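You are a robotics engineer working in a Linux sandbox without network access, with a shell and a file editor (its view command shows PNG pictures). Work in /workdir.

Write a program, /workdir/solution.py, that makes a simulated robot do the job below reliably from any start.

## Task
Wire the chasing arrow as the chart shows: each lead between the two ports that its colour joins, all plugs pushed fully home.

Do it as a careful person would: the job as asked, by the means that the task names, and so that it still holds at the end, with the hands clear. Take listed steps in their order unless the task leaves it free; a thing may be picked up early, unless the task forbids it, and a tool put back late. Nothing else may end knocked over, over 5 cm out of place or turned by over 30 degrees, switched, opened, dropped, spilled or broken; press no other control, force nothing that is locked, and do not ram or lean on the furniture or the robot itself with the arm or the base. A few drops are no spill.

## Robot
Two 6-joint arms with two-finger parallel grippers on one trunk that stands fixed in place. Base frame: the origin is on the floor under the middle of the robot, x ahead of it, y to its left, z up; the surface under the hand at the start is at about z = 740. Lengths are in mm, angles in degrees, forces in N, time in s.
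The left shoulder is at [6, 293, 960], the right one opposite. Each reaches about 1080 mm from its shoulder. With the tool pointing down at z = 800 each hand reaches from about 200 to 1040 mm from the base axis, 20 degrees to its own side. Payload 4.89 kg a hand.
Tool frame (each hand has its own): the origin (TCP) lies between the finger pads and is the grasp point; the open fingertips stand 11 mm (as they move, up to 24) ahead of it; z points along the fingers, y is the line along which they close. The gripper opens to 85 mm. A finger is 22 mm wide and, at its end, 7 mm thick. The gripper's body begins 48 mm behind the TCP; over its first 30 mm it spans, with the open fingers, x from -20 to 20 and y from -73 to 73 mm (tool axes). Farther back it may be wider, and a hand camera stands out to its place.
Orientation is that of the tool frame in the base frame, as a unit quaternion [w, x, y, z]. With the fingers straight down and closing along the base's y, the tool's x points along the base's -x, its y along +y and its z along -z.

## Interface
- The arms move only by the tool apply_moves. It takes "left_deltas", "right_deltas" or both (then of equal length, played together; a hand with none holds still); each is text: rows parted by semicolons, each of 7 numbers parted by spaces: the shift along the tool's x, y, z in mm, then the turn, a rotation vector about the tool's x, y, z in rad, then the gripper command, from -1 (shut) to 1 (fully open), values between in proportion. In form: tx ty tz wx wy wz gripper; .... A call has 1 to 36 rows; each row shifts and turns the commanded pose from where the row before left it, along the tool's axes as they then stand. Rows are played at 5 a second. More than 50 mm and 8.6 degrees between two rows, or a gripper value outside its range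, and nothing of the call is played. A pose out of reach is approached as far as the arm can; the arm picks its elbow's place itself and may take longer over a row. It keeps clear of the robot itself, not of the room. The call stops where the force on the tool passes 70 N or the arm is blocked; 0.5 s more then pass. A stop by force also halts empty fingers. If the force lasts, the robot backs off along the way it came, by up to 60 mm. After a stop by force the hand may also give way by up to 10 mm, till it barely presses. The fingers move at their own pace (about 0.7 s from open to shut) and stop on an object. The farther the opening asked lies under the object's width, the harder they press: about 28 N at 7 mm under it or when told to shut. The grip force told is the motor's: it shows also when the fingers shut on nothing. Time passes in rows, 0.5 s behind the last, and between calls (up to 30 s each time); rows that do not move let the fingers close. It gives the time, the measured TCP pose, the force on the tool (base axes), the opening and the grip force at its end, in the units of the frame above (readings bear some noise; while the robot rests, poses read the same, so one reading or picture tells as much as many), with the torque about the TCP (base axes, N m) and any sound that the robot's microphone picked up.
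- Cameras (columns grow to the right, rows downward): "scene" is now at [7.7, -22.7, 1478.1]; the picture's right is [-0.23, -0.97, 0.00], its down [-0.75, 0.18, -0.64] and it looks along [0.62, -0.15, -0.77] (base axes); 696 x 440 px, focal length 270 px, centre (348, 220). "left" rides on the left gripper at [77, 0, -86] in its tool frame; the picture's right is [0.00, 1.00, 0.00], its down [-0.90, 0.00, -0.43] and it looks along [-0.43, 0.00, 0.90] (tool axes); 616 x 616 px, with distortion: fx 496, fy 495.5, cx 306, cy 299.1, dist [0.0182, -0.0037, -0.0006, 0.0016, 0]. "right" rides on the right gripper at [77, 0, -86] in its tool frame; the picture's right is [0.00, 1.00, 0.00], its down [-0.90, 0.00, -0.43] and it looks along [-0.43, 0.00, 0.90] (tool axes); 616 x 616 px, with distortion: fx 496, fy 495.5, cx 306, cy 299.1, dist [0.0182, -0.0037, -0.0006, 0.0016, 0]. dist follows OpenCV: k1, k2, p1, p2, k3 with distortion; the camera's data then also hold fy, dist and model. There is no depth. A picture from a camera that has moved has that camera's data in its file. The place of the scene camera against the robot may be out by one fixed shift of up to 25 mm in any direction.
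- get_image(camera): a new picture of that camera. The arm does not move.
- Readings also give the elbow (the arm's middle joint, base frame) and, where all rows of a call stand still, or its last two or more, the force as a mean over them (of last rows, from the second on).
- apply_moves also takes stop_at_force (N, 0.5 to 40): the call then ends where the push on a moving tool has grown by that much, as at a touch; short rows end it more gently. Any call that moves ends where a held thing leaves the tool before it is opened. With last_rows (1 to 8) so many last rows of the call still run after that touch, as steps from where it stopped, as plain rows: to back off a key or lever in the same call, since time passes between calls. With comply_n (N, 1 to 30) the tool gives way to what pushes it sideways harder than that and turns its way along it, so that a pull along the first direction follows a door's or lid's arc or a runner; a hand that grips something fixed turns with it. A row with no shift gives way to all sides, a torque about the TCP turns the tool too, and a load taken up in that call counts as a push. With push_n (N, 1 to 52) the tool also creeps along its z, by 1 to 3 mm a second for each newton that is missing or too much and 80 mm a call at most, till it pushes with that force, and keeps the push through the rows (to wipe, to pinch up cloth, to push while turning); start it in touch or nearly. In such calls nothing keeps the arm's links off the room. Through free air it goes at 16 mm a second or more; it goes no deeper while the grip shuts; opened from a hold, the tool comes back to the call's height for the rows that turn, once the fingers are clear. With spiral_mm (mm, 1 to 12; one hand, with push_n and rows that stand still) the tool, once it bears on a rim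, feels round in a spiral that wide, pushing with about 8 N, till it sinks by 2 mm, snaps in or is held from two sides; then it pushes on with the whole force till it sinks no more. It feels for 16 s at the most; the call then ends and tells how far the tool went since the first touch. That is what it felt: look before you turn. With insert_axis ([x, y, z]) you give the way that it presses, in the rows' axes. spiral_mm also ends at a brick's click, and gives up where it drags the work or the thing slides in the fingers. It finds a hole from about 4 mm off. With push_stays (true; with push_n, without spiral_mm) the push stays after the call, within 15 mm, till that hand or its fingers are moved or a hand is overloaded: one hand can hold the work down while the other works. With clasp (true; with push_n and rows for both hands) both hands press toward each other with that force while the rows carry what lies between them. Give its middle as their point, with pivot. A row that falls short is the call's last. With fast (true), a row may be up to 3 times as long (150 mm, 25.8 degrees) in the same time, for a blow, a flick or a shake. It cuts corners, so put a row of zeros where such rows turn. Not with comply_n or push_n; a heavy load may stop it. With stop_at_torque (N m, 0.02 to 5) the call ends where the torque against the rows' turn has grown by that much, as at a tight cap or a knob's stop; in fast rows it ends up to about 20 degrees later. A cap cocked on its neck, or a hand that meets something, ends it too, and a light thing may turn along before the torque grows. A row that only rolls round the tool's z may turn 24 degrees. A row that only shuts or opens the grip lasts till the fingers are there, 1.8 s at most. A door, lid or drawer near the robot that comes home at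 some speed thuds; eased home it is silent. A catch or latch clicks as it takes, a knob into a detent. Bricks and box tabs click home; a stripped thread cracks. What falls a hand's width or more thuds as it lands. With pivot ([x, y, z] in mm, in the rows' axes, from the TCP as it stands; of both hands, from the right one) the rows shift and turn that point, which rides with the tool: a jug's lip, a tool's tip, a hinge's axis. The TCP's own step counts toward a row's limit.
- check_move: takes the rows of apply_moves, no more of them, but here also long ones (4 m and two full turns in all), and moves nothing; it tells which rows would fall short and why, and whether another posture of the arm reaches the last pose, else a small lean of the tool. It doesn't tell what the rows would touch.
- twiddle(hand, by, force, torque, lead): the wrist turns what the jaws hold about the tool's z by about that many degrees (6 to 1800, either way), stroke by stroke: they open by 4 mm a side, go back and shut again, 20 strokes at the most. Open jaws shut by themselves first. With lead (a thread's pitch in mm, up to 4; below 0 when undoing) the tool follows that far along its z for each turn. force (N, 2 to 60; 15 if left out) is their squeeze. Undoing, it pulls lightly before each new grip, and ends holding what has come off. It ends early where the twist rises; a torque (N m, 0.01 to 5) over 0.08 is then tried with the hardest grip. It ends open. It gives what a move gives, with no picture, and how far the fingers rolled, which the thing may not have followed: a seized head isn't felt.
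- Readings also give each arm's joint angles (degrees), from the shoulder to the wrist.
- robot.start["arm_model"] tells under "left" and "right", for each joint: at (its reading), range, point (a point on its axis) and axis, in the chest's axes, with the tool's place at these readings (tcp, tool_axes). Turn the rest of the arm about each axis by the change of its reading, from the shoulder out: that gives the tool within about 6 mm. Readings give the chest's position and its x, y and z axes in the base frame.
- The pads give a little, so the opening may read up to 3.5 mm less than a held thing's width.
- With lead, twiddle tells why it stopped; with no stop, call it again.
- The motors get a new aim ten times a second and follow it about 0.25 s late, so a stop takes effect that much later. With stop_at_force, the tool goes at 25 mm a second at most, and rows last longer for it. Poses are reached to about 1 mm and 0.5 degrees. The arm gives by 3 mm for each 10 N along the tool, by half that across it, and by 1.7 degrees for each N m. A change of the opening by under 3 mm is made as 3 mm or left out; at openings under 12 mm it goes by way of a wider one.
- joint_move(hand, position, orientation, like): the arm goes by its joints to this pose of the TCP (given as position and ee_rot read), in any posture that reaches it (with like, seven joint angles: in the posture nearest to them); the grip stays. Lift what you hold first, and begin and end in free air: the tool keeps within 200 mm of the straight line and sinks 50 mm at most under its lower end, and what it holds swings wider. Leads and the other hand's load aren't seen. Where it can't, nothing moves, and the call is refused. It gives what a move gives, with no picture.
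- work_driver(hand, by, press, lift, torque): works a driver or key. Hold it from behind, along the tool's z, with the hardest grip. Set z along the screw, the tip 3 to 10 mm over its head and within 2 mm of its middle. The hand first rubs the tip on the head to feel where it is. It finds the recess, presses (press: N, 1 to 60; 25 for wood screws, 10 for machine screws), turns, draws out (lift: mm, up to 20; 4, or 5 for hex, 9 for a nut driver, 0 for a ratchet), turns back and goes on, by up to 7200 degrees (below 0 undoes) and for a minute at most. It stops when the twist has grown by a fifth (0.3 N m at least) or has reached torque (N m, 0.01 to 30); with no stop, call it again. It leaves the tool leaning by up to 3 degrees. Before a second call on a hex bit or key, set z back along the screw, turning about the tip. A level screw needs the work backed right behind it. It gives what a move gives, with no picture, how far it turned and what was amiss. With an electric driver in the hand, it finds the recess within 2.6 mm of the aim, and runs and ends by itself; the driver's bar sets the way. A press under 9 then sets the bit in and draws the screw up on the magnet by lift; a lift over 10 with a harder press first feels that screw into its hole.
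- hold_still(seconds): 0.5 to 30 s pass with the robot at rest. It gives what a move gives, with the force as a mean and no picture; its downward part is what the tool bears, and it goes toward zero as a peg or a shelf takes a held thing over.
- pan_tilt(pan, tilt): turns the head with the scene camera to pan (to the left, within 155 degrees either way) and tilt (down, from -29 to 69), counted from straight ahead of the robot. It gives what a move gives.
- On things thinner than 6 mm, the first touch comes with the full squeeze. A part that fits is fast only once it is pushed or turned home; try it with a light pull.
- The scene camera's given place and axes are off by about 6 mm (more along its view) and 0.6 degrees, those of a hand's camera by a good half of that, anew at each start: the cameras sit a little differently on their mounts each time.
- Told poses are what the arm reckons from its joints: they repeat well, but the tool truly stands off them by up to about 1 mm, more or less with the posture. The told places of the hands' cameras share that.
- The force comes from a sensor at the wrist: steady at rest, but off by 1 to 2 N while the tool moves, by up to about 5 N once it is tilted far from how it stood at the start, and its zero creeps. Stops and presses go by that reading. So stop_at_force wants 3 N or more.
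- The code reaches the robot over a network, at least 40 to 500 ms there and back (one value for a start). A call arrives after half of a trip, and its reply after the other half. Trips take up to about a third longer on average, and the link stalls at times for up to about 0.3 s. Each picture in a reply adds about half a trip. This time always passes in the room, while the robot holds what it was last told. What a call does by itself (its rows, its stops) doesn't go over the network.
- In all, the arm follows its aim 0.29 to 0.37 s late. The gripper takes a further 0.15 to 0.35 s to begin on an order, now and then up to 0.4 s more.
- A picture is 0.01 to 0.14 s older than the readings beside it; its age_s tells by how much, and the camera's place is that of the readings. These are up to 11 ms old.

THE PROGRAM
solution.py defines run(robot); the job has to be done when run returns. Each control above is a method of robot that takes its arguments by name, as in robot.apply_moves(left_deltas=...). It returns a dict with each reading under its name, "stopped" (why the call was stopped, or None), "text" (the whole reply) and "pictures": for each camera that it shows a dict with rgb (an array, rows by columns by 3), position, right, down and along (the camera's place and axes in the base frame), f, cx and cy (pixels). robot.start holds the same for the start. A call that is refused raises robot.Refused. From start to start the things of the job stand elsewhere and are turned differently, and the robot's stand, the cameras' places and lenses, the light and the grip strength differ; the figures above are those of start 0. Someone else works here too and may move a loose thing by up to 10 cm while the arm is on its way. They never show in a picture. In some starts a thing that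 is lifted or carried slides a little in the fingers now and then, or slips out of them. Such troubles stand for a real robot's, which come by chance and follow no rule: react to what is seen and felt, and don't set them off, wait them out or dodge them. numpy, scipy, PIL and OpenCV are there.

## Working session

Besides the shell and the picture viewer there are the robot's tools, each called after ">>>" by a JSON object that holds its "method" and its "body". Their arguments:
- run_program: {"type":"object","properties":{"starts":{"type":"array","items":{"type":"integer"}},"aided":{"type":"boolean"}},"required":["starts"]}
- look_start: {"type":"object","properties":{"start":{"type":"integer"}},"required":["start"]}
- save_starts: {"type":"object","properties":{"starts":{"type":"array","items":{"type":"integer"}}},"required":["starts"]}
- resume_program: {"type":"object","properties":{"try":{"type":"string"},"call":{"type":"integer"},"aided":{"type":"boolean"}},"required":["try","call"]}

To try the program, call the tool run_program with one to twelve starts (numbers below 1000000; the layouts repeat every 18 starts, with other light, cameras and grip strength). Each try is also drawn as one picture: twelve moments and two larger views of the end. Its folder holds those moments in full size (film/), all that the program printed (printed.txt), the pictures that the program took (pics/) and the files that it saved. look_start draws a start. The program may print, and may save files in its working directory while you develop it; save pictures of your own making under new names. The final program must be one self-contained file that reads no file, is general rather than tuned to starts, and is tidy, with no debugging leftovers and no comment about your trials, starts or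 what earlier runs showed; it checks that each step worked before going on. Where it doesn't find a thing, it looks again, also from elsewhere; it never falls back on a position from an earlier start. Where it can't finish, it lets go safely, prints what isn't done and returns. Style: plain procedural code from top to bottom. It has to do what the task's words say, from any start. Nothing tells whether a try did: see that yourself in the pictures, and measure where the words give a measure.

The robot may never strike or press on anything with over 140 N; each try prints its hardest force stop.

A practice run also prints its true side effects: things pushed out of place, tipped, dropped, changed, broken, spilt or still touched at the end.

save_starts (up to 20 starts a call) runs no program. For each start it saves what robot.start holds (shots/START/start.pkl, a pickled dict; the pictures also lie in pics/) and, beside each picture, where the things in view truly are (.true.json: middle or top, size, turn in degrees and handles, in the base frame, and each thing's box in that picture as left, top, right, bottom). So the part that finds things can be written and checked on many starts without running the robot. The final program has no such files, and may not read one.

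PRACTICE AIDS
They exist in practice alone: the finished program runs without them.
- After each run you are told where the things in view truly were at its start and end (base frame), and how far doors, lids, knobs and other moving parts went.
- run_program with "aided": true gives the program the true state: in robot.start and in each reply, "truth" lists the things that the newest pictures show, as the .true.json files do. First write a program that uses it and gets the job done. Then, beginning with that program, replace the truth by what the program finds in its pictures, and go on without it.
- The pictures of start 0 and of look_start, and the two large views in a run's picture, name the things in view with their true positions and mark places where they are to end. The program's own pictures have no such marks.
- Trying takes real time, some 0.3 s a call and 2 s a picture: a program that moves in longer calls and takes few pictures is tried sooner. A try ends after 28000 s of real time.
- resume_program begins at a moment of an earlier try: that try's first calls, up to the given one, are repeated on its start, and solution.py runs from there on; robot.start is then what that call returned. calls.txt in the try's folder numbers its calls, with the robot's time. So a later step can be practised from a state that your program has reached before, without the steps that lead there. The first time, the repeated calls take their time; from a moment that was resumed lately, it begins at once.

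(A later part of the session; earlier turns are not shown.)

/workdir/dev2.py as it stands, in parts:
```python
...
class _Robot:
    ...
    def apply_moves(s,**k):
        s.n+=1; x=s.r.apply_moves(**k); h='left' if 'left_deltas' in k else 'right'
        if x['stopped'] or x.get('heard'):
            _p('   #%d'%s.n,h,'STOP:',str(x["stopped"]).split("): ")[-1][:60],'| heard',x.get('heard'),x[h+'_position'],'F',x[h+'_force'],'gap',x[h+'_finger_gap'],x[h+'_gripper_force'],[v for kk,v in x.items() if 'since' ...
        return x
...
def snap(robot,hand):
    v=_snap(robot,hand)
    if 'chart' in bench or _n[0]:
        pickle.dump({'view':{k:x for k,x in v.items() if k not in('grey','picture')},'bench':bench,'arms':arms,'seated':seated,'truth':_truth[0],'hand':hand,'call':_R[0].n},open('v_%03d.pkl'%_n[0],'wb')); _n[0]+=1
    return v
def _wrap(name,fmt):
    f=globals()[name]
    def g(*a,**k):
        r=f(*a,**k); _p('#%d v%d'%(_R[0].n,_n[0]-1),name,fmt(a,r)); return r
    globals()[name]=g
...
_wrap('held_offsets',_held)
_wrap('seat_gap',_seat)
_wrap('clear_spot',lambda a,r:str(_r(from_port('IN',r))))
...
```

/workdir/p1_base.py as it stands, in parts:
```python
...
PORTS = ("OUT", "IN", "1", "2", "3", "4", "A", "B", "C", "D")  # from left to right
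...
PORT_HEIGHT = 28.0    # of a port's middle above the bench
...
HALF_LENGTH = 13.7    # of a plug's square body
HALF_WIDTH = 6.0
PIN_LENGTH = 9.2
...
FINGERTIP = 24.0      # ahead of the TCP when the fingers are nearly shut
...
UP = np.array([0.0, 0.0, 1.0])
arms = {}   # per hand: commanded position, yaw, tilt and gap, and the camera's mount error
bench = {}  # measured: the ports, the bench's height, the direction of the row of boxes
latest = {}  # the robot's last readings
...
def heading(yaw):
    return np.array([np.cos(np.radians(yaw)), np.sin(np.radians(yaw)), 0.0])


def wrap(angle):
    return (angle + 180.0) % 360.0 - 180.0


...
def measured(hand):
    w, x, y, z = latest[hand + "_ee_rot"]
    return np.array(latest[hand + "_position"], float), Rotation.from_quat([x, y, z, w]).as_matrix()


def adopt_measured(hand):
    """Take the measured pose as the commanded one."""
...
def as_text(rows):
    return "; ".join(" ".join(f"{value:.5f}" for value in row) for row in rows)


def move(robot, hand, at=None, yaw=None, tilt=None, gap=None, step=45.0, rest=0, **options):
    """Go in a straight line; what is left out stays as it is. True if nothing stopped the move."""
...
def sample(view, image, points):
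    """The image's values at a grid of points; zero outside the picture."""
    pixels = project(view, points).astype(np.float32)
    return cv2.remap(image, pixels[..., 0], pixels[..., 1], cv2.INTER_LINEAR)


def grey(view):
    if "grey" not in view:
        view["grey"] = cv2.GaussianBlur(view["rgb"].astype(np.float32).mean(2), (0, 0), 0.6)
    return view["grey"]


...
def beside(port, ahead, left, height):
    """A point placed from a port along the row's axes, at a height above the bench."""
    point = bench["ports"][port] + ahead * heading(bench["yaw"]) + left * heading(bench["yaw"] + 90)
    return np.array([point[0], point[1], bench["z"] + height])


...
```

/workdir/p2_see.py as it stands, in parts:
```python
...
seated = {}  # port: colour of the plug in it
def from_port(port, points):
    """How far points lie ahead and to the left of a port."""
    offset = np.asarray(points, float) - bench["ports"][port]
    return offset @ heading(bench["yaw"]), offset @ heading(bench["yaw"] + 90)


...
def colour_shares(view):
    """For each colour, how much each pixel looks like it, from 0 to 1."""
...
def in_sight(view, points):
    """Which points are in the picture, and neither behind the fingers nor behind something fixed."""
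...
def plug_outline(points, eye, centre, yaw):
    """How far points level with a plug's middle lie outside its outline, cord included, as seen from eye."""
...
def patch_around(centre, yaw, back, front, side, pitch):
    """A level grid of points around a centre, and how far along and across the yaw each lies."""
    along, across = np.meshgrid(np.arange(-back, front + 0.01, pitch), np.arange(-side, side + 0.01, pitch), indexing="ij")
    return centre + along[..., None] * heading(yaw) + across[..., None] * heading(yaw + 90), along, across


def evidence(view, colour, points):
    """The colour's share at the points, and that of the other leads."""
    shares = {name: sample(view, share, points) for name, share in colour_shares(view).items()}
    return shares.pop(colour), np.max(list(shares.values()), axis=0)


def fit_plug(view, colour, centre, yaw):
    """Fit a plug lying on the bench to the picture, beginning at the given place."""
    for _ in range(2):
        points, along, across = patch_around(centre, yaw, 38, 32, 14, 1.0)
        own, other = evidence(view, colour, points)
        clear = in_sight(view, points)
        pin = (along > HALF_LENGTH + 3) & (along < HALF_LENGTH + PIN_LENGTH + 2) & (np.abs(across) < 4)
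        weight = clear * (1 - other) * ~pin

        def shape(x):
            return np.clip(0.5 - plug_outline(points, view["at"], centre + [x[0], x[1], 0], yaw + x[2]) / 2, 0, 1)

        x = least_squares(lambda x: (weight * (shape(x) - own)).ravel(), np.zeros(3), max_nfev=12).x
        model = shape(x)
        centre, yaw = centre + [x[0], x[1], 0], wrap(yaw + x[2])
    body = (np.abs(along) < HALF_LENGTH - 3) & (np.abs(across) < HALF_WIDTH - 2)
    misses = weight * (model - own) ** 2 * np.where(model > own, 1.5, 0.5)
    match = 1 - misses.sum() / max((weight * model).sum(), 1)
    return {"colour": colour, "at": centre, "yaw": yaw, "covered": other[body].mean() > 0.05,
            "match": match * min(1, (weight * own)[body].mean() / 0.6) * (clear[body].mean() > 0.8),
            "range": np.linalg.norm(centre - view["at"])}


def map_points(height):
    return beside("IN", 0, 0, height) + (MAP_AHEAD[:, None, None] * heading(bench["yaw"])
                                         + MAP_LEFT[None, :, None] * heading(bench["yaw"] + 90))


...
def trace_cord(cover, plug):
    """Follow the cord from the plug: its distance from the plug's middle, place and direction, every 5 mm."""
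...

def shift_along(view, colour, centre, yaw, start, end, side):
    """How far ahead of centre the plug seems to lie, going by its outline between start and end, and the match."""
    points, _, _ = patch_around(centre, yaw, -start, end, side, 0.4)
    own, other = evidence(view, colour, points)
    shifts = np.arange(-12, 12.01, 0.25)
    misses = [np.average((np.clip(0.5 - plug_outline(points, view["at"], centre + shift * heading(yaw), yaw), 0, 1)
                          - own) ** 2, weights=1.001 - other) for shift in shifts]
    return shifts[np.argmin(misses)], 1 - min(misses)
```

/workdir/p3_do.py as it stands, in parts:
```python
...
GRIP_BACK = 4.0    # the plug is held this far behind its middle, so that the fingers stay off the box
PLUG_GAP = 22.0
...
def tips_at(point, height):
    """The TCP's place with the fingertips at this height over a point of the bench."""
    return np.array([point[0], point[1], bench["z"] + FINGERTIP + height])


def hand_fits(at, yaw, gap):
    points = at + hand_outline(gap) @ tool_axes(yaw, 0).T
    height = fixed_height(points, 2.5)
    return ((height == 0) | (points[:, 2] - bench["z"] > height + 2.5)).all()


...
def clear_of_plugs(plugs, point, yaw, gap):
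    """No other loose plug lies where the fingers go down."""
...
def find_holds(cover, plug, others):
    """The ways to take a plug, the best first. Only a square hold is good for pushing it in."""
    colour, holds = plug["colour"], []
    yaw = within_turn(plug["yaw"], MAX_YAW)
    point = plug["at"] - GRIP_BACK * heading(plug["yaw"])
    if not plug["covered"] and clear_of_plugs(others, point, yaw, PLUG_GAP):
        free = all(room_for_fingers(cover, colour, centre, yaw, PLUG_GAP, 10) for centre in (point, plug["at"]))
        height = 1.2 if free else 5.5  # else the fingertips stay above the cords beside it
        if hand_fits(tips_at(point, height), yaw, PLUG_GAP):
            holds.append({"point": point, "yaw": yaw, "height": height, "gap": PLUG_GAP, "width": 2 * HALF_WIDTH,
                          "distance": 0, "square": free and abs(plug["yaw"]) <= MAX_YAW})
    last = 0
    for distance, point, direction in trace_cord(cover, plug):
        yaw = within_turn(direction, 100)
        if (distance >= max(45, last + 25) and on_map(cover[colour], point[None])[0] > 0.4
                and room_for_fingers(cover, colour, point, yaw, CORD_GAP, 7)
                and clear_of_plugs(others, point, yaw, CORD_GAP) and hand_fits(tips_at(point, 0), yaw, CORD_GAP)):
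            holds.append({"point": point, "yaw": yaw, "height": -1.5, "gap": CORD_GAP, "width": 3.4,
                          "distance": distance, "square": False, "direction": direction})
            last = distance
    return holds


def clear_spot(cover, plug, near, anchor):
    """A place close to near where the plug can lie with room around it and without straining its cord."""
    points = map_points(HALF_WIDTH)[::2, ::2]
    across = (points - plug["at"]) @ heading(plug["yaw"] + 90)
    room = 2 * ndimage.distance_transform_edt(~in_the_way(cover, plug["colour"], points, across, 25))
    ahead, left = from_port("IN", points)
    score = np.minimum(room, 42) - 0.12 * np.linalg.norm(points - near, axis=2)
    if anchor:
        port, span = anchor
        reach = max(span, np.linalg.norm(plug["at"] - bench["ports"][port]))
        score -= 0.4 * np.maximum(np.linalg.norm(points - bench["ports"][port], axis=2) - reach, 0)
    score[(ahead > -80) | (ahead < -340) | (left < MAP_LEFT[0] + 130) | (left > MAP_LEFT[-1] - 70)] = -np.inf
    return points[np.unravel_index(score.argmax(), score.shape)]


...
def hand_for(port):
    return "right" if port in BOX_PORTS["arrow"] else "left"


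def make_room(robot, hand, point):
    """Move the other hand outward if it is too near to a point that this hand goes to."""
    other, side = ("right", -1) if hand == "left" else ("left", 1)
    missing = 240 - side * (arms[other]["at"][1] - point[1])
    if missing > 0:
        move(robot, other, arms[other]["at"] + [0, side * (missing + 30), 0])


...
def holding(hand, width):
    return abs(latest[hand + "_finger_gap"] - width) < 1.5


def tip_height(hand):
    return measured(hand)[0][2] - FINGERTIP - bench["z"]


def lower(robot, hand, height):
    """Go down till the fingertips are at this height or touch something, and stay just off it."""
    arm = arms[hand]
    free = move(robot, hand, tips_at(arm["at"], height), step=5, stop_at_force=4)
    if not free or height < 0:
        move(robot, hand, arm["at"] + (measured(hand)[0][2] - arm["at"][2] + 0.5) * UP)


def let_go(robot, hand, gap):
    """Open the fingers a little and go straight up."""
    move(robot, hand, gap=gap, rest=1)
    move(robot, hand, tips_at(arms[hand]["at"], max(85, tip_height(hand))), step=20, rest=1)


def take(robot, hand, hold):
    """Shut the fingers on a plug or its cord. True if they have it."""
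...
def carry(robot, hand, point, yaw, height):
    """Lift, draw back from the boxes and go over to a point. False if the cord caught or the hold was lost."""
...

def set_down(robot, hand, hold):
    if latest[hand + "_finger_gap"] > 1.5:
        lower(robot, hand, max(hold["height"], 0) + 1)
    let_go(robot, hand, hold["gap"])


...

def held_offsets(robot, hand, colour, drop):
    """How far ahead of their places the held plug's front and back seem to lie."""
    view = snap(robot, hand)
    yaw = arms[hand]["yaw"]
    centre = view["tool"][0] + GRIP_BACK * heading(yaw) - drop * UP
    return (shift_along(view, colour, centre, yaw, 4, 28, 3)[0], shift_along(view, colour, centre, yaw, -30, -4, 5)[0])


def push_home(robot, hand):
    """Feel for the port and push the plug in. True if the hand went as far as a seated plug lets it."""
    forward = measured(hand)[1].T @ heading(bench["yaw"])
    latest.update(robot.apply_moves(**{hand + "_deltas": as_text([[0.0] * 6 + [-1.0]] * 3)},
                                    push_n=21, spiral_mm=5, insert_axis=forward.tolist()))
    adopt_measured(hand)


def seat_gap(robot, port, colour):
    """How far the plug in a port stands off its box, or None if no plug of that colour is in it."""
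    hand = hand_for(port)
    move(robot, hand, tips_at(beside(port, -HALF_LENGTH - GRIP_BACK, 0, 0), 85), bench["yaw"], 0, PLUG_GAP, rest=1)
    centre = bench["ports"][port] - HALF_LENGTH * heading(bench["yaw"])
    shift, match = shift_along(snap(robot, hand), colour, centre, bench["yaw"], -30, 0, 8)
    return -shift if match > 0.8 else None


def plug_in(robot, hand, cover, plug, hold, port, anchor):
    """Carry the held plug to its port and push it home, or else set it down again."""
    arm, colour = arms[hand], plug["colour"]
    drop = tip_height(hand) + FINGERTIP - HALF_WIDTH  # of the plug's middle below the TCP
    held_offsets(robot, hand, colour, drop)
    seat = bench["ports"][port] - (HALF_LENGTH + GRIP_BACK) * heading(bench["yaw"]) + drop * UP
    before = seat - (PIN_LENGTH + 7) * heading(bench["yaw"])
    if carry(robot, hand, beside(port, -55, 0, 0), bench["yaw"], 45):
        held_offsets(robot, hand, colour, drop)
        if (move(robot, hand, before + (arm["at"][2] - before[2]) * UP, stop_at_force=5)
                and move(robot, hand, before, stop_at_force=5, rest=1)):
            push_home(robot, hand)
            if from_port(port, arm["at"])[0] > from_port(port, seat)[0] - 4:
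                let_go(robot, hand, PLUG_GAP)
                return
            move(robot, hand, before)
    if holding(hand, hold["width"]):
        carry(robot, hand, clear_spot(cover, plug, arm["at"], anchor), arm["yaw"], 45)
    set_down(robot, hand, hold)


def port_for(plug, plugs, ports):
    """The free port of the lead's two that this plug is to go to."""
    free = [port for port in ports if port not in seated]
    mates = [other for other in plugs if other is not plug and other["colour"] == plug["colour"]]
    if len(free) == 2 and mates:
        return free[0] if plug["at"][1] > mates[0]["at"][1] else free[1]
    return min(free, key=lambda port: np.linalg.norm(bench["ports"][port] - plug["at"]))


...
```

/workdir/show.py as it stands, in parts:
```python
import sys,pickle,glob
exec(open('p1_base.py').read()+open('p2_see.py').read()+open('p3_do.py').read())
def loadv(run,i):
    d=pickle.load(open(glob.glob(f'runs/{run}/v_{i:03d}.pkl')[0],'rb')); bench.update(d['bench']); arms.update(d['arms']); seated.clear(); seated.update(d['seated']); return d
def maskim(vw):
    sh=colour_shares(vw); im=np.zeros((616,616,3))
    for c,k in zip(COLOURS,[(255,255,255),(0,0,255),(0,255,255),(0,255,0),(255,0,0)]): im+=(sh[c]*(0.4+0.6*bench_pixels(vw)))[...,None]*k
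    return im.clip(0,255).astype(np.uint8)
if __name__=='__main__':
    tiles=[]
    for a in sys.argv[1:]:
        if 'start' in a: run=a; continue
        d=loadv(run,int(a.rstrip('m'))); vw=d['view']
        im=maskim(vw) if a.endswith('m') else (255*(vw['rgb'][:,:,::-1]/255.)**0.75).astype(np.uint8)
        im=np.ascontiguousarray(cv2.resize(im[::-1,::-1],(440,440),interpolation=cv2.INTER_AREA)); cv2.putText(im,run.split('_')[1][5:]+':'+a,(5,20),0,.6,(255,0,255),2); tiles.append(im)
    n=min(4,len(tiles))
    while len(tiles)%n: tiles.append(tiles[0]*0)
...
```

View /workdir/v/a.png

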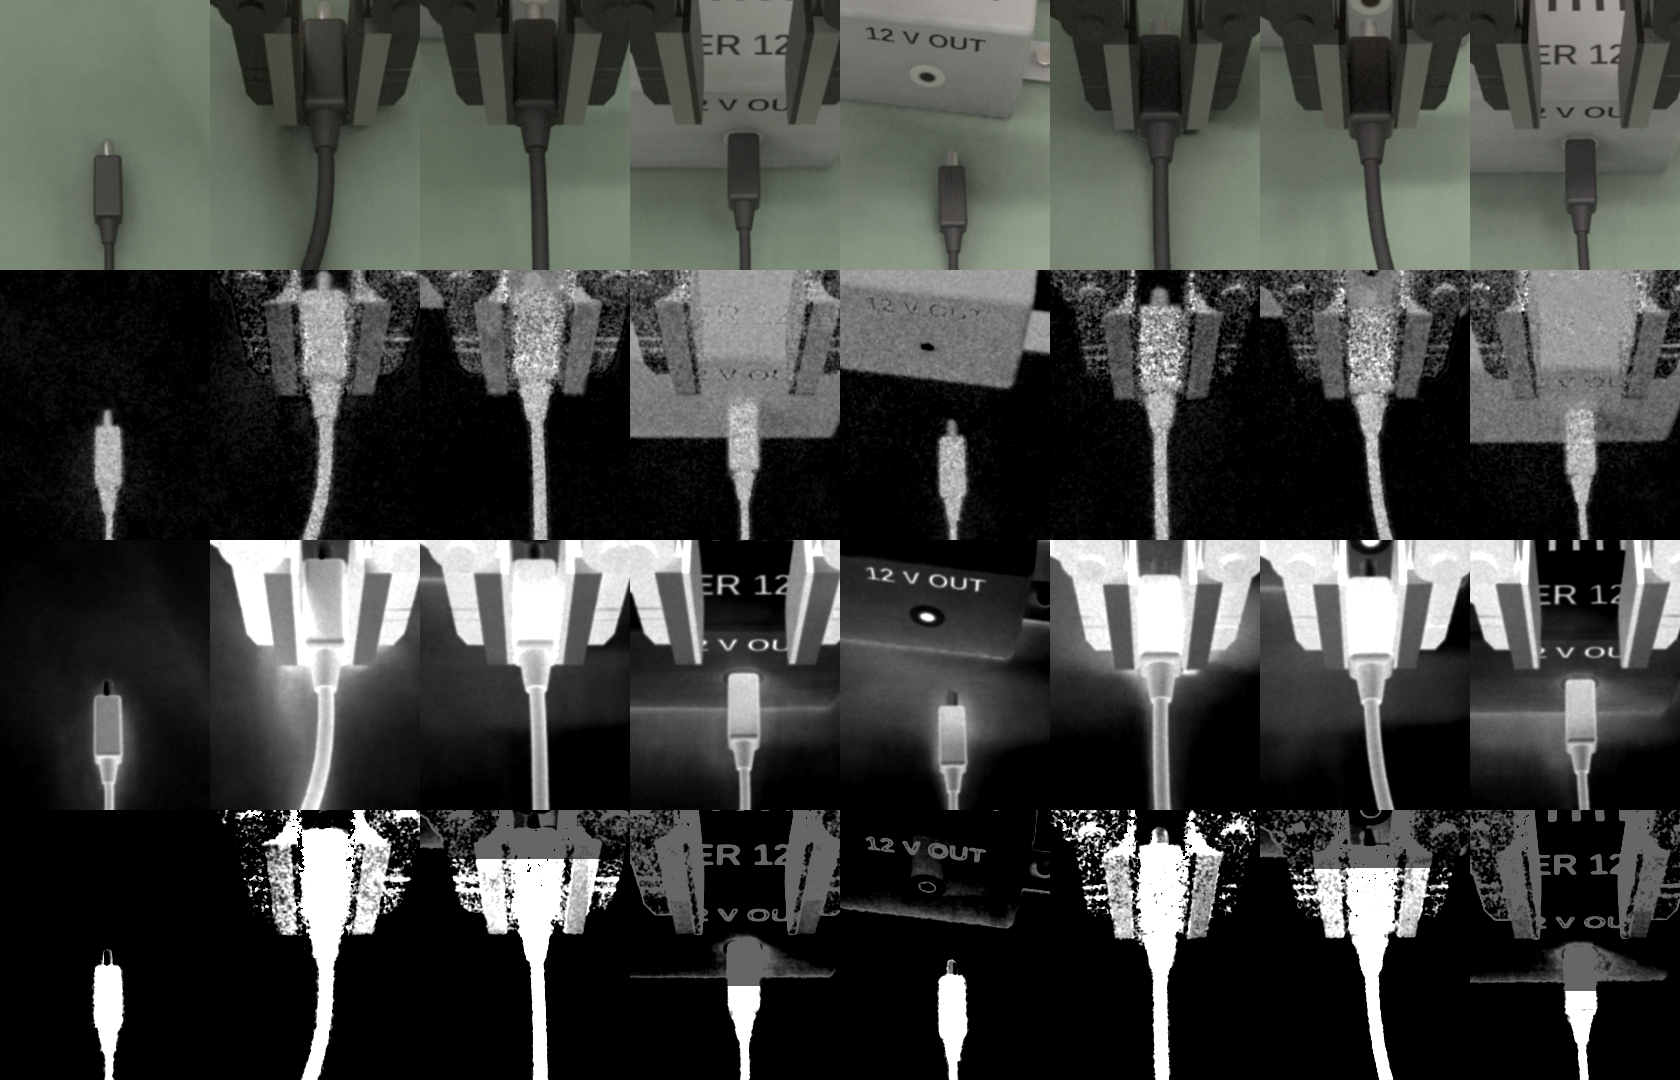

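```bash
cd /workdir && python3 - <<'EOF'
s=open('p2_see.py').read()
a=s.index('def fit_plug'); b=s.index('def map_points')
s=s[:a]+'''def fit_outline(view, points, own, weight, centre, yaw):
    """Shift and turn a plug's outline onto the points of its colour: its middle, its yaw and how well it fits."""
    def outline(x):
        return np.clip(0.5 - plug_outline(points, view["at"], centre + [x[0], x[1], 0], yaw + x[2]) / 2, 0, 1)

    x = least_squares(lambda x: (weight * (outline(x) - own)).ravel(), np.zeros(3), max_nfev=15).x
    model = outline(x)
    misses = weight * (model - own) ** 2 * np.where(model > own, 1.5, 0.5)  # other cords may lie beside it
    return centre + [x[0], x[1], 0], wrap(yaw + x[2]), 1 - misses.sum() / max((weight * model).sum(), 1)


def fit_plug(view, colour, centre, yaw):
    """Fit a plug lying on the bench to the picture, beginning at the given place."""
    for _ in range(2):
        points, along, across = patch_around(centre, yaw, 38, 32, 14, 1.0)
        own, other = evidence(view, colour, points)
        clear = in_sight(view, points)
        pin = (along > HALF_LENGTH + 3) & (along < HALF_LENGTH + PIN_LENGTH + 2) & (np.abs(across) < 4)
        weight = clear * (1 - other) * ~pin
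        centre, yaw, match = fit_outline(view, points, own, weight, centre, yaw)
    body = (np.abs(along) < HALF_LENGTH - 3) & (np.abs(across) < HALF_WIDTH - 2)
    match *= min(1, (weight * own)[body].mean() / 0.6) * (clear[body].mean() > 0.8)
    return {"colour": colour, "at": centre, "yaw": yaw, "match": match, "covered": other[body].mean() > 0.05,
            "range": np.linalg.norm(centre - view["at"])}


'''+s[b:]
a=s.index('def shift_along')
s=s[:a]+'''def close_evidence(view, colour, points):
    """As evidence, for a plug seen before a box or between the fingers, where black is told by contrast."""
    own, other = evidence(view, colour, points)
    if colour == "black":
        dark = -np.log(sample(view, grey(view), points) + 8)
        low, high = np.percentile(dark, [15, 85])
        own = np.clip((dark - low) / max(high - low, 0.4) * 3 - 1, 0, 1)
        return own, other
    return own, other * (other > sample(view, colour_shares(view)["black"], points))


def gap_at_port(view, port, colour):
    """How far the plug in a port stands off its box, or None if no plug of that colour is in it."""
    home = bench["ports"][port] - HALF_LENGTH * heading(bench["yaw"])
    points, _, _ = patch_around(home, bench["yaw"], 34, 20, 10, 0.5)
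    own, other = close_evidence(view, colour, points)
    centre, yaw, match = fit_outline(view, points, own, 1 - other, home - 2 * heading(bench["yaw"]), bench["yaw"])
    ahead, left = from_port(port, centre)
    gap = -ahead - HALF_LENGTH
    return gap if match > 0.75 and -2.5 < gap < 11 and abs(left) < 4 and abs(yaw - bench["yaw"]) < 12 else None


def shift_along(view, colour, centre, yaw, start, end, side):
    """How far ahead of centre the plug seems to lie, going by its outline between start and end."""
    points, _, across = patch_around(centre, yaw, -start, end, side, 0.4)
    own, _ = close_evidence(view, colour, points)
    shifts = np.arange(-12, 12.01, 0.25)
    misses = [np.average((np.clip(0.5 - plug_outline(points, view["at"], centre + shift * heading(yaw), yaw), 0, 1)
                          - own) ** 2, weights=np.abs(across) > 2) for shift in shifts]
    return shifts[np.argmin(misses)]
'''
open('p2_see.py','w').write(s)

s=open('p3_do.py').read()
s=s.replace('''    colour, holds = plug["colour"], []
''','''    colour, cord, holds = plug["colour"], trace_cord(cover, plug), []
''')
s=s.replace('''        if hand_fits(tips_at(point, height), yaw, PLUG_GAP):
''','''        level = all(clear_of_plugs(others, place, direction, -24) for distance, place, direction in cord if distance < 80)
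        if hand_fits(tips_at(point, height), yaw, PLUG_GAP):
''')
s=s.replace('"square": free and abs','"square": free and level and abs')
s=s.replace("for distance, point, direction in trace_cord(cover, plug):","for distance, point, direction in cord:")
s=s.replace('''    score = np.minimum(room, 42) - 0.12 * np.linalg.norm(points - near, axis=2)
''','''    behind = ndimage.shift(room, 20 * heading(plug["yaw"] - bench["yaw"])[:2], order=0, mode="nearest")
    score = np.minimum(room, 42) + 0.5 * np.minimum(behind, 16) - 0.12 * np.linalg.norm(points - near, axis=2)
''')
a=s.index('def held_offsets'); b=s.index('def port_for')
s=s[:a]+'''def held_offsets(robot, hand, colour, drop):
    """How far ahead of their places the held plug's front and back seem to lie."""
    view = snap(robot, hand)
    yaw = arms[hand]["yaw"]
    centre = view["tool"][0] + GRIP_BACK * heading(yaw) - drop * UP
    return shift_along(view, colour, centre, yaw, 6, 30, 4), shift_along(view, colour, centre, yaw, -30, -4, 5)


def press(robot, hand, seat):
    """Push straight on, a little harder each time, till the plug snaps home with the TCP at about seat."""
    arm, forward = arms[hand], heading(bench["yaw"])
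    latest["heard"], unloaded = None, latest[hand + "_force"] @ forward
    for beyond, limit in ((-5, 13), (3.5, 26), (5.5, 26), (7.5, 26), (9.5, 26)):
        advance = (seat - arm["at"]) @ forward + beyond
        if advance > 0:
            free = move(robot, hand, arm["at"] + advance * forward, step=1, rest=1, stop_at_force=limit)
            if not free or latest["heard"] or unloaded - latest[hand + "_force"] @ forward > 27:
                break
    home = "snap" in str(latest["heard"]) or (measured(hand)[0] - seat) @ forward > -0.5
    move(robot, hand, measured(hand)[0])
    return home and holding(hand, 2 * HALF_WIDTH)


def insert(robot, hand, seat):
    """Push the held plug home; where the pin misses the port, feel round for it. Else draw back."""
    forward = heading(bench["yaw"])
    before = seat - (PIN_LENGTH + 5) * forward
    if press(robot, hand, seat):
        return True
    if move(robot, hand, before, step=3) and holding(hand, 2 * HALF_WIDTH):
        latest.update(robot.apply_moves(**{hand + "_deltas": as_text([[0.0] * 6 + [-1.0]] * 3)}, push_n=10, spiral_mm=6,
                                        insert_axis=(arms[hand]["axes"].T @ forward).tolist()))
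        adopt_measured(hand)
        if press(robot, hand, seat):
            return True
        move(robot, hand, before, step=3)
    return False


def put_aside(robot, hand, cover, plug, anchor):
    """Lay the held plug down where it can be taken anew."""
    if holding(hand, 2 * HALF_WIDTH):
        plug = dict(plug, at=arms[hand]["at"], yaw=arms[hand]["yaw"])
        carry(robot, hand, clear_spot(cover, plug, plug["at"], anchor), plug["yaw"], 45)
    set_down(robot, hand, 2, PLUG_GAP)


def plug_in(robot, hand, cover, plug, port, anchor):
    """Carry the held plug to its port and push it home, or else set it down again."""
    arm, forward = arms[hand], heading(bench["yaw"])
    drop = tip_height(hand) + FINGERTIP - HALF_WIDTH  # of the plug's middle below the TCP
    seat = bench["ports"][port] - (HALF_LENGTH + GRIP_BACK) * forward + drop * UP
    before = seat - (PIN_LENGTH + 5) * forward
    if (carry(robot, hand, beside(port, -55, 0, 0), bench["yaw"], 45) and held_offsets(robot, hand, plug["colour"], drop)
            and move(robot, hand, [before[0], before[1], arm["at"][2]], stop_at_force=5)
            and move(robot, hand, before, stop_at_force=5, rest=1) and insert(robot, hand, seat)):
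        let_go(robot, hand, PLUG_GAP)
    else:
        put_aside(robot, hand, cover, plug, anchor)


def look_at_port(robot, port, colour):
    hand = hand_for(port)
    at = tips_at(beside(port, -HALF_LENGTH - GRIP_BACK, 0, 0), 85)
    make_room(robot, hand, at)
    move(robot, hand, at, bench["yaw"], 0, PLUG_GAP, rest=1)
    adopt_measured(hand)
    return gap_at_port(snap(robot, hand), port, colour)


def check_port(robot, cover, port, colour):
    """Note whether the port holds its plug fully; one that stands off the box is pushed again or taken out."""
    hand = hand_for(port)
    seated.pop(port, None)
    for _ in range(3):
        gap = look_at_port(robot, port, colour)
        if gap is None:
            return
        if gap < 2:
            seated[port] = colour
            return
        hold = {"point": beside(port, -gap - HALF_LENGTH - GRIP_BACK, 0, 0), "yaw": bench["yaw"], "gap": PLUG_GAP,
                "height": PORT_HEIGHT - HALF_WIDTH + 1, "width": 2 * HALF_WIDTH}
        if take(robot, hand, hold):
            if insert(robot, hand, arms[hand]["at"] + gap * heading(bench["yaw"])):
                let_go(robot, hand, PLUG_GAP)
            else:
                put_aside(robot, hand, cover, {"colour": colour}, None)


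'''+s[b:]
s=s.replace('''def set_down(robot, hand, hold):
    if latest[hand + "_finger_gap"] > 1.5:
        lower(robot, hand, max(hold["height"], 0) + 1)
    let_go(robot, hand, hold["gap"])''','''def set_down(robot, hand, height, gap):
    if latest[hand + "_finger_gap"] > 1.5:
        lower(robot, hand, height)
    let_go(robot, hand, gap)''')
s=s.replace("    set_down(robot, hand, hold)\n",'    set_down(robot, hand, max(hold["height"], 0) + 1, hold["gap"])\n')
s=s.replace('''        plug_in(robot, hand, cover, plug, hold, port, anchor)
        gap = seat_gap(robot, port, colour)
        if gap is not None:
            seated[port] = colour
''','''        plug_in(robot, hand, cover, plug, port, anchor)
        check_port(robot, cover, port, colour)
        if len(seated) == len(PORTS):
            for port, colour in sorted(seated.items(), key=lambda item: PORTS.index(item[0])):
                check_port(robot, cover, port, colour)
''')
open('p3_do.py','w').write(s)
s=open('dev2.py').read()
s=s.replace("_wrap('seat_gap',_seat)","_wrap('look_at_port',_seat)\n_wrap('press',lambda a,r:'%s %s depth %.1f'%(r,latest['heard'],(measured(a[1])[0]-a[2])[0]))")
open('dev2.py','w').write(s)
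EOF
cat > t_seat.py <<'EOF'
from show import *
import re
for run in sorted(glob.glob(sys.argv[1])):
    out=[]
    for l in open(run+'/log.txt'):
        m=re.search(r"v(\d+) (?:seat_gap|look_at_port) \('(\w+)', '(\w+)'\)",l)
        if m:
            d=loadv(run[5:],int(m[1])); g=gap_at_port(d['view'],m[2],m[3]); t=re.search(r'true \[([\d.]+)',l)
            out.append('%s:%s/%s'%(m[2],None if g is None else round(g,1),t[1][:3] if t else ''))
    print(run,' '.join(out))
EOF
python3 t_seat.py 'runs/015_*'; cat p1_base.py p2_see.py p3_do.py dev2.py > solution.py
```

```text
runs/015_start0 A:None/742 A:0.3/751 3:0.8/751 B:3.3/748 1:-0.1/751 C:0.5/751 4:1.0/751 D:0.8/751 2:0.2/751 IN:0.1/751 OUT:-0.5/751
runs/015_start3 A:0.3/751 C:4.6/746 3:-0.1/751 1:-0.1/751 4:4.8/747 B:-0.5/751 2:-0.5/751 C:0.4/751 D:-0.1/751 IN:-0.5/751 OUT:-0.6/751
```

>>> {"method": "run_program", "body": {"starts": [1,5,6,9,11,13], "aided": true}}

```text
start 1: the program ran to its end; ended at 612 s after 333 calls; force stops 0; side effects: none; picture: runs/017_start1/film.png
truly, at the start (base frame, mm): yellow lead middle [473.0, -105.0, 742.0]; yellow plug middle [429.0, 147.0, 746.0], turned 10.0 degrees; yellow plug middle [518.0, -357.0, 746.0], turned -170.0 degrees; blue lead middle [568.0, -219.0, 742.0]; blue plug middle [570.0, 38.0, 746.0], turned 0.0 degrees; blue plug middle [567.0, -475.0, 746.0], turned 179.0 degrees; red lead middle [733.0, -106.0, 743.0]; red plug middle [707.0, 145.0, 746.0], turned 3.0 degrees; red plug middle [701.0, -345.0, 747.0], turned 148.0 degrees; green lead middle [724.0, -244.0, 742.0]; green plug middle [684.0, 7.0, 746.0], turned 6.0 degrees; green plug middle [751.0, -495.0, 746.0], turned 171.0 degrees; black lead middle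 [515.0, 203.0, 742.0]; black plug middle [615.0, 217.0, 746.0], turned -108.0 degrees; black plug middle [587.0, 131.0, 746.0], turned -108.0 degrees; wiring chart middle [949.0, 140.0, 873.0], turned -90.0 degrees
truly, at the end (base frame, mm): yellow lead middle [670.0, -186.0, 759.0]; yellow plug middle [751.0, 14.0, 768.0], turned -90.0 degrees; yellow plug middle [751.0, -385.0, 768.0], turned -90.0 degrees; blue lead middle [633.0, -182.0, 751.0]; blue plug middle [751.0, -58.0, 768.0], turned -90.0 degrees; blue plug middle [751.0, -325.0, 768.0], turned -90.0 degrees; red lead middle [644.0, -96.0, 751.0]; red plug middle [750.0, 50.0, 768.0], turned -90.0 degrees; red plug middle [751.0, -265.0, 768.0], turned -91.0 degrees; green lead middle [627.0, -109.0, 753.0]; green plug middle [750.0, -23.0, 768.0], turned -88.0 degrees; green plug middle [751.0, -205.0, 768.0], turned -90.0 degrees; black lead middle [665.0, 176.0, 754.0]; black plug middle [751.0, 245.0, 768.0], turned -90.0 degrees; black plug middle [751.0, 105.0, 768.0], turned -90.0 degrees
end 611.4 calls 333 10

start 5: the program ran to its end; ended at 527 s after 287 calls; force stops 0; side effects: none; picture: runs/017_start5/film.png
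truly, at the start (base frame, mm): yellow lead middle [588.0, 35.0, 742.0]; yellow plug middle [613.0, 290.0, 746.0], turned -5.0 degrees; yellow plug middle [563.0, -220.0, 746.0], turned 174.0 degrees; blue lead middle [636.0, -42.0, 742.0]; blue plug middle [667.0, 212.0, 746.0], turned -6.0 degrees; blue plug middle [606.0, -297.0, 746.0], turned 173.0 degrees; red lead middle [803.0, 16.0, 743.0]; red plug middle [845.0, 255.0, 746.0], turned 11.0 degrees; red plug middle [731.0, -219.0, 746.0], turned -175.0 degrees; green lead middle [791.0, -83.0, 742.0]; green plug middle [783.0, 173.0, 746.0], turned 0.0 degrees; green plug middle [805.0, -339.0, 746.0], turned -177.0 degrees; black lead middle [629.0, 338.0, 742.0]; black plug middle [719.0, 354.0, 746.0], turned -97.0 degrees; black plug middle [708.0, 264.0, 746.0], turned -97.0 degrees
truly, at the end (base frame, mm): yellow lead middle [769.0, -85.0, 759.0]; yellow plug middle [851.0, 114.0, 768.0], turned -89.0 degrees; yellow plug middle [851.0, -285.0, 768.0], turned -90.0 degrees; blue lead middle [731.0, -98.0, 752.0]; blue plug middle [851.0, 42.0, 768.0], turned -90.0 degrees; blue plug middle [850.0, -225.0, 768.0], turned -90.0 degrees; red lead middle [743.0, -20.0, 750.0]; red plug middle [851.0, 150.0, 768.0], turned -90.0 degrees; red plug middle [850.0, -165.0, 767.0], turned -90.0 degrees; green lead middle [731.0, -42.0, 751.0]; green plug middle [851.0, 78.0, 768.0], turned -90.0 degrees; green plug middle [850.0, -105.0, 768.0], turned -90.0 degrees; black lead middle [767.0, 288.0, 754.0]; black plug middle [851.0, 345.0, 768.0], turned -90.0 degrees; black plug middle [851.0, 205.0, 768.0], turned -90.0 degrees
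end 526.5 calls 287 10

start 6: the program ran to its end; ended at 686 s after 366 calls; force stops 0; side effects: none; picture: runs/017_start6/film.png
truly, at the start (base frame, mm): yellow lead middle [537.0, -178.0, 742.0]; yellow plug middle [471.0, 70.0, 746.0], turned 15.0 degrees; yellow plug middle [603.0, -425.0, 746.0], turned -165.0 degrees; blue lead middle [731.0, -350.0, 744.0]; blue plug middle [763.0, -104.0, 746.0], turned 11.0 degrees; blue plug middle [706.0, -599.0, 746.0], turned -177.0 degrees; red lead middle [789.0, -281.0, 742.0]; red plug middle [773.0, -25.0, 746.0], turned 4.0 degrees; red plug middle [807.0, -536.0, 746.0], turned -177.0 degrees; green lead middle [725.0, -205.0, 742.0]; green plug middle [706.0, 50.0, 746.0], turned 4.0 degrees; green plug middle [742.0, -460.0, 746.0], turned 178.0 degrees; black lead middle [571.0, 174.0, 742.0]; black plug middle [665.0, 213.0, 746.0], turned -94.0 degrees; black plug middle [658.0, 123.0, 746.0], turned -94.0 degrees
truly, at the end (base frame, mm): yellow lead middle [720.0, -236.0, 757.0]; yellow plug middle [801.0, -36.0, 768.0], turned -90.0 degrees; yellow plug middle [801.0, -435.0, 768.0], turned -90.0 degrees; blue lead middle [680.0, -241.0, 749.0]; blue plug middle [800.0, -108.0, 769.0], turned -90.0 degrees; blue plug middle [800.0, -375.0, 768.0], turned -90.0 degrees; red lead middle [715.0, -171.0, 750.0]; red plug middle [801.0, -1.0, 768.0], turned -88.0 degrees; red plug middle [801.0, -315.0, 768.0], turned -91.0 degrees; green lead middle [779.0, -148.0, 749.0]; green plug middle [801.0, -72.0, 768.0], turned 55.0 degrees; green plug middle [801.0, -255.0, 768.0], turned -90.0 degrees; black lead middle [715.0, 125.0, 754.0]; black plug middle [801.0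, 195.0, 768.0], turned -90.0 degrees; black plug middle [801.0, 55.0, 768.0], turned -90.0 degrees
end 685.5 calls 366 10

start 9: the program ran to its end; ended at 601 s after 323 calls; force stops 0; side effects: none; picture: runs/017_start9/film.png
truly, at the start (base frame, mm): yellow lead middle [583.0, -164.0, 742.0]; yellow plug middle [604.0, 87.0, 746.0], turned 7.0 degrees; yellow plug middle [556.0, -418.0, 746.0], turned 174.0 degrees; blue lead middle [634.0, -226.0, 743.0]; blue plug middle [563.0, 5.0, 747.0], turned 41.0 degrees; blue plug middle [633.0, -479.0, 746.0], turned -176.0 degrees; red lead middle [696.0, -155.0, 742.0]; red plug middle [732.0, 99.0, 746.0], turned -7.0 degrees; red plug middle [662.0, -409.0, 746.0], turned 172.0 degrees; green lead middle [786.0, -245.0, 742.0]; green plug middle [779.0, 12.0, 746.0], turned 1.0 degrees; green plug middle [793.0, -501.0, 746.0], turned -178.0 degrees; black lead middle [646.0, 267.0, 742.0]; black plug middle [745.0, 290.0, 746.0], turned -103.0 degrees; black plug middle [725.0, 203.0, 746.0], turned -103.0 degrees
truly, at the end (base frame, mm): yellow lead middle [719.0, -234.0, 760.0]; yellow plug middle [801.0, -36.0, 768.0], turned -90.0 degrees; yellow plug middle [800.0, -435.0, 768.0], turned -90.0 degrees; blue lead middle [681.0, -246.0, 752.0]; blue plug middle [801.0, -108.0, 768.0], turned -90.0 degrees; blue plug middle [800.0, -375.0, 768.0], turned -90.0 degrees; red lead middle [690.0, -155.0, 750.0]; red plug middle [801.0, 0.0, 768.0], turned -90.0 degrees; red plug middle [800.0, -315.0, 768.0], turned -90.0 degrees; green lead middle [672.0, -166.0, 751.0]; green plug middle [801.0, -72.0, 768.0], turned -90.0 degrees; green plug middle [801.0, -255.0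, 768.0], turned -90.0 degrees; black lead middle [715.0, 126.0, 754.0]; black plug middle [801.0, 195.0, 768.0], turned -90.0 degrees; black plug middle [801.0, 55.0, 768.0], turned -90.0 degrees
end 601.0 calls 323 10

start 11: the program ran to its end; ended at 583 s after 306 calls; force stops 0; side effects: none; picture: runs/017_start11/film.png
truly, at the start (base frame, mm): yellow lead middle [462.0, -13.0, 742.0]; yellow plug middle [446.0, 243.0, 746.0], turned 4.0 degrees; yellow plug middle [478.0, -269.0, 746.0], turned -177.0 degrees; blue lead middle [652.0, -54.0, 743.0]; blue plug middle [633.0, 201.0, 746.0], turned 0.0 degrees; blue plug middle [667.0, -308.0, 746.0], turned 179.0 degrees; red lead middle [546.0, -112.0, 742.0]; red plug middle [534.0, 143.0, 746.0], turned 3.0 degrees; red plug middle [559.0, -368.0, 746.0], turned -178.0 degrees; green lead middle [655.0, -140.0, 742.0]; green plug middle [704.0, 106.0, 746.0], turned -23.0 degrees; green plug middle [652.0, -395.0, 746.0], turned -180.0 degrees; black lead middle [534.0, 323.0, 742.0]; black plug middle [633.0, 345.0, 746.0], turned -104.0 degrees; black plug middle [612.0, 258.0, 746.0], turned -104.0 degrees; wiring chart middle [889.0, 150.0, 873.0], turned -90.0 degrees
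truly, at the end (base frame, mm): yellow lead middle [619.0, -136.0, 760.0]; yellow plug middle [701.0, 64.0, 768.0], turned -90.0 degrees; yellow plug middle [700.0, -335.0, 768.0], turned -90.0 degrees; blue lead middle [581.0, -136.0, 750.0]; blue plug middle [701.0, -8.0, 768.0], turned -90.0 degrees; blue plug middle [700.0, -275.0, 768.0], turned -90.0 degrees; red lead middle [590.0, -58.0, 752.0]; red plug middle [701.0, 100.0, 768.0], turned -90.0 degrees; red plug middle [700.0, -215.0, 768.0], turned -90.0 degrees; green lead middle [572.0, -55.0, 751.0]; green plug middle [701.0, 28.0, 768.0], turned -90.0 degrees; green plug middle [701.0, -155.0, 768.0], turned -90.0 degrees; black lead middle [615.0, 225.0, 754.0]; black plug middle [701.0, 295.0, 768.0], turned -90.0 degrees; black plug middle [701.0, 155.0, 768.0], turned -90.0 degrees
end 582.5 calls 306 10

start 13: the program crashed; ended at 709 s after 339 calls; force stops 0; side effects: none; picture: runs/017_start13/film.png
truly, at the start (base frame, mm): yellow lead middle [603.0, -111.0, 742.0]; yellow plug middle [613.0, 145.0, 746.0], turned -2.0 degrees; yellow plug middle [593.0, -367.0, 746.0], turned 178.0 degrees; blue lead middle [811.0, -345.0, 742.0]; blue plug middle [836.0, -90.0, 746.0], turned -4.0 degrees; blue plug middle [791.0, -600.0, 746.0], turned 175.0 degrees; red lead middle [808.0, -292.0, 743.0]; red plug middle [742.0, -48.0, 746.0], turned 6.0 degrees; red plug middle [848.0, -537.0, 746.0], turned 170.0 degrees; green lead middle [775.0, -234.0, 743.0]; green plug middle [806.0, 18.0, 746.0], turned 6.0 degrees; green plug middle [720.0, -484.0, 746.0], turned 171.0 degrees; black lead middle [624.0, 207.0, 742.0]; black plug middle [723.0, 232.0, 746.0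], turned -102.0 degrees; black plug middle [704.0, 144.0, 746.0], turned -102.0 degrees
truly, at the end (base frame, mm): yellow lead middle [603.0, -111.0, 742.0]; yellow plug middle [593.0, -367.0, 746.0], turned 178.0 degrees; blue lead middle [775.0, -267.0, 748.0]; blue plug middle [842.0, -75.0, 746.0], turned 12.0 degrees; blue plug middle [851.0, -375.0, 768.0], turned -90.0 degrees; red lead middle [807.0, -201.0, 747.0]; red plug middle [729.0, 7.0, 746.0], turned 30.0 degrees; red plug middle [851.0, -315.0, 768.0], turned -90.0 degrees; green lead middle [696.0, -195.0, 746.0]; green plug middle [848.0, -72.0, 767.0], turned -90.0 degrees; green plug middle [714.0, -421.0, 746.0], turned -163.0 degrees; wiring chart middle [1040.0, 48.0, 873.0], turned -90.0 degrees
end 708.7 calls 339 2
Traceback (most recent call last):
  File "solution.py", line 1022, in run
    try: _run(_R[0])
         ~~~~^^^^^^^
  File "solution.py", line 955, in run
    wire(robot, read_chart(robot))
    ~~~~^^^^^^^^^^^^^^^^^^^^^^^^^^
  File "solution.py", line 942, in wire
    check_port(robot, cover, port, colour)
    ~~~~~~~~~~^^^^^^^^^^^^^^^^^^^^^^^^^^^^
  File "solution.py", line 893, in check_port
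    if take(robot, hand, hold):
       ~~~~^^^^^^^^^^^^^^^^^^^
  File "solution.py", line 992, in g
    r=f(*a,**k); _p('#%d v%d'%(_R[0].n,_n[0]-1),name,fmt(a,r)); return r
                                                     ~~~^^^^^
  File "solution.py", line 1014, in <lambda>
    _wrap('take',lambda a,r:'%s s=%s %s tip %.1f gap %s F %s'%(a[1],a[2]['distance'],r,tip_height(a[1]),latest[a[1]+'_finger_gap'],latest[a[1]+'_gripper_force']))
                                                                    ~~~~^^^^^^^^^^^^
KeyError: 'distance'
```

```bash
cd /workdir && cat > rep.py <<'EOF'
"""short report of what was unusual in runs"""
import sys,glob,re,ast
for run in sorted(glob.glob('runs/'+sys.argv[1]),key=lambda r:int(r.split('start')[1])):
    L=open(run+'/log.txt').read().split('\n'); out=[]; gaps=[]; n=dict(sq=0,B=0,C=0)
    for i,l in enumerate(L):
        keep=False
        if ' survey ' in l:
            m=re.search(r'(\d+) views, (\d+)/(\d+) plugs, worst ([\d.]+)',l); keep=m[1]!='2' or m[2]!=m[3] or float(m[4])<0.85
        elif 'find_holds' in l:
            k='sq' if "['SQ'" in l else 'B' if '-> [0' in l else 'C'; n[k]+=1
            keep=(k!='sq' and len(sys.argv)>2) or '-> []' in l; l=re.sub(r'(-> \[[^,]*,[^,]*),.*',r'\1..',l)
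        elif 'STOP' in l:
            if 'STOP: None' in l: keep='snap' not in l
            else: keep=not ('changed by' in l and (' take ' in ' '.join(L[i+1:i+2]) or float(re.search(r', ([\d.]+)\] F',l)[1])<780))
        elif ' take ' in l: keep='False' in l
        elif 'held_offsets' in l:
            m=re.search(r'ahead ([-\d.]+) side ([-\d.]+) drop ([-\d.]+) \(exp ([-\d.]+)\) tilt (\d+)',l)
            if m: keep=abs(float(m[1])-4)>3 or abs(float(m[3])-float(m[4]))>2 or abs(int(m[5])-90)>3
            else: keep=max(map(abs,ast.literal_eval(re.search(r'\[.*?\]',l)[0])))>2.6
        elif ' press ' in l: keep='True snap' not in l
        elif 'look_at_port' in l:
            g=re.search(r'\) (\S+)',l)[1]; keep=g=='None' or float(g)>1.4
            if not keep: gaps.append(float(g))
        elif 'clear_spot' in l or 'read_chart' in l or not l: pass
        else: keep=True
        if keep: out.append('  '+l[:175])
    print(run[5:],open(run+'/printed.txt').read().strip()[-200:],n,'gaps',min(gaps or [9]),max(gaps or [9])); 
    if out: print('\n'.join(out[:45]))
EOF
python3 rep.py '017_*'
```

```text
017_start1 end 611.4 calls 333 10 {'sq': 10, 'B': 1, 'C': 2} gaps -0.43 0.95
  218    #127 right STOP: the force on the tool changed by as much as was asked; the c | heard snap [746.5, -264.9, 788.5] F [-8.4, 0.6, 0.5] gap 11.9 31.5 []
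  250    #144 right STOP: the force on the tool changed by as much as was asked; the c | heard None [585.4, -194.5, 804.4] F [-0.3, 2.8, -0.7] gap 2.6 31.7 []
  410    #221 right STOP: the force on the tool changed by as much as was asked; the c | heard snap [746.1, -325.0, 788.4] F [-0.4, 0.6, -1.1] gap 11.9 31.6 []
017_start5 end 526.5 calls 287 10 {'sq': 10, 'B': 1, 'C': 0} gaps -0.95 1.03
  415    #217 right STOP: the force on the tool changed by as much as was asked; the c | heard snap [847.2, -284.5, 788.1] F [-3.4, 1.2, -0.5] gap 12.0 30.8 []
017_start6 end 685.5 calls 366 10 {'sq': 10, 'B': 3, 'C': 2} gaps -0.81 0.95
  242 #130 v19 held_offsets [0.25, 0.5] true ahead 3.7 side 0.9 drop 18.3 (exp 19.6) tilt 85 dyaw 0
  470 #246 v43 held_offsets [0.0, 1.25] true ahead 4.2 side 0.5 drop 18.6 (exp 19.8) tilt 85 dyaw 0
  485 #254 v43 press True None depth -0.6
017_start9 end 601.0 calls 323 10 {'sq': 10, 'B': 0, 'C': 3} gaps -0.62 1.21
  283 #156 v25 look_at_port ('B', 'red') 1.52 true [800.0, -315.0, 768.0] -90.0 91 port [815.3, -315.0, 769.0]
  358    #192 left STOP: the force on the tool changed by as much as was asked; the c | heard None [787.6, -35.9, 788.0] F [-0.9, -0.7, -2.1] gap 12.0 38.5 []
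  361 #193 v34 press False None depth -9.4
  362    #195 left STOP: it sank and bears again, or is held from two sides; the comm | heard None [793.8, -35.2, 789.3] F [-0.9, -1.2, 0.1] gap 12.0 39.3 [[4.4, 0.5, 1.1]]
017_start11 end 582.5 calls 306 10 {'sq': 10, 'B': 0, 'C': 2} gaps -0.61 0.67
017_start13 a[2]['distance'],r,tip_height(a[1]),latest[a[1]+'_finger_gap'],latest[a[1]+'_gripper_force']))
                                                                    ~~~~^^^^^^^^^^^^
KeyError: 'distance' {'sq': 4, 'B': 12, 'C': 2} gaps 0.26 0.58
  138 #73 v7 take left s=65 False tip 108.9 gap 15.6 F 0.0
  172    #90 left STOP: the force on the tool changed by as much as was asked; the c | heard None [838.0, -71.9, 788.1] F [-0.2, 0.1, -0.1] gap 12.2 42.5 []
  176 #91 v11 press False None depth -9.1
  199 #98 v11 press False None depth -9.6
  219 #107 v12 look_at_port ('3', 'green') None true [755.0, 33.0, 746.0] -72.0 90 port [864.8, -71.7, 767.6]
  260    #123 right STOP: the force on the tool changed by as much as was asked; the c | heard snap [847.1, -374.3, 787.0] F [-2.7, 0.5, 0.7] gap 12.2 42.9 []
  293 #140 v20 take left s=80 False tip 105.0 gap 16.3 F 0.1
  699 #334 v61 look_at_port ('3', 'green') 3.58 true [848.0, -72.0, 767.0] -90.0 91 port [864.8, -71.7, 767.6]
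```

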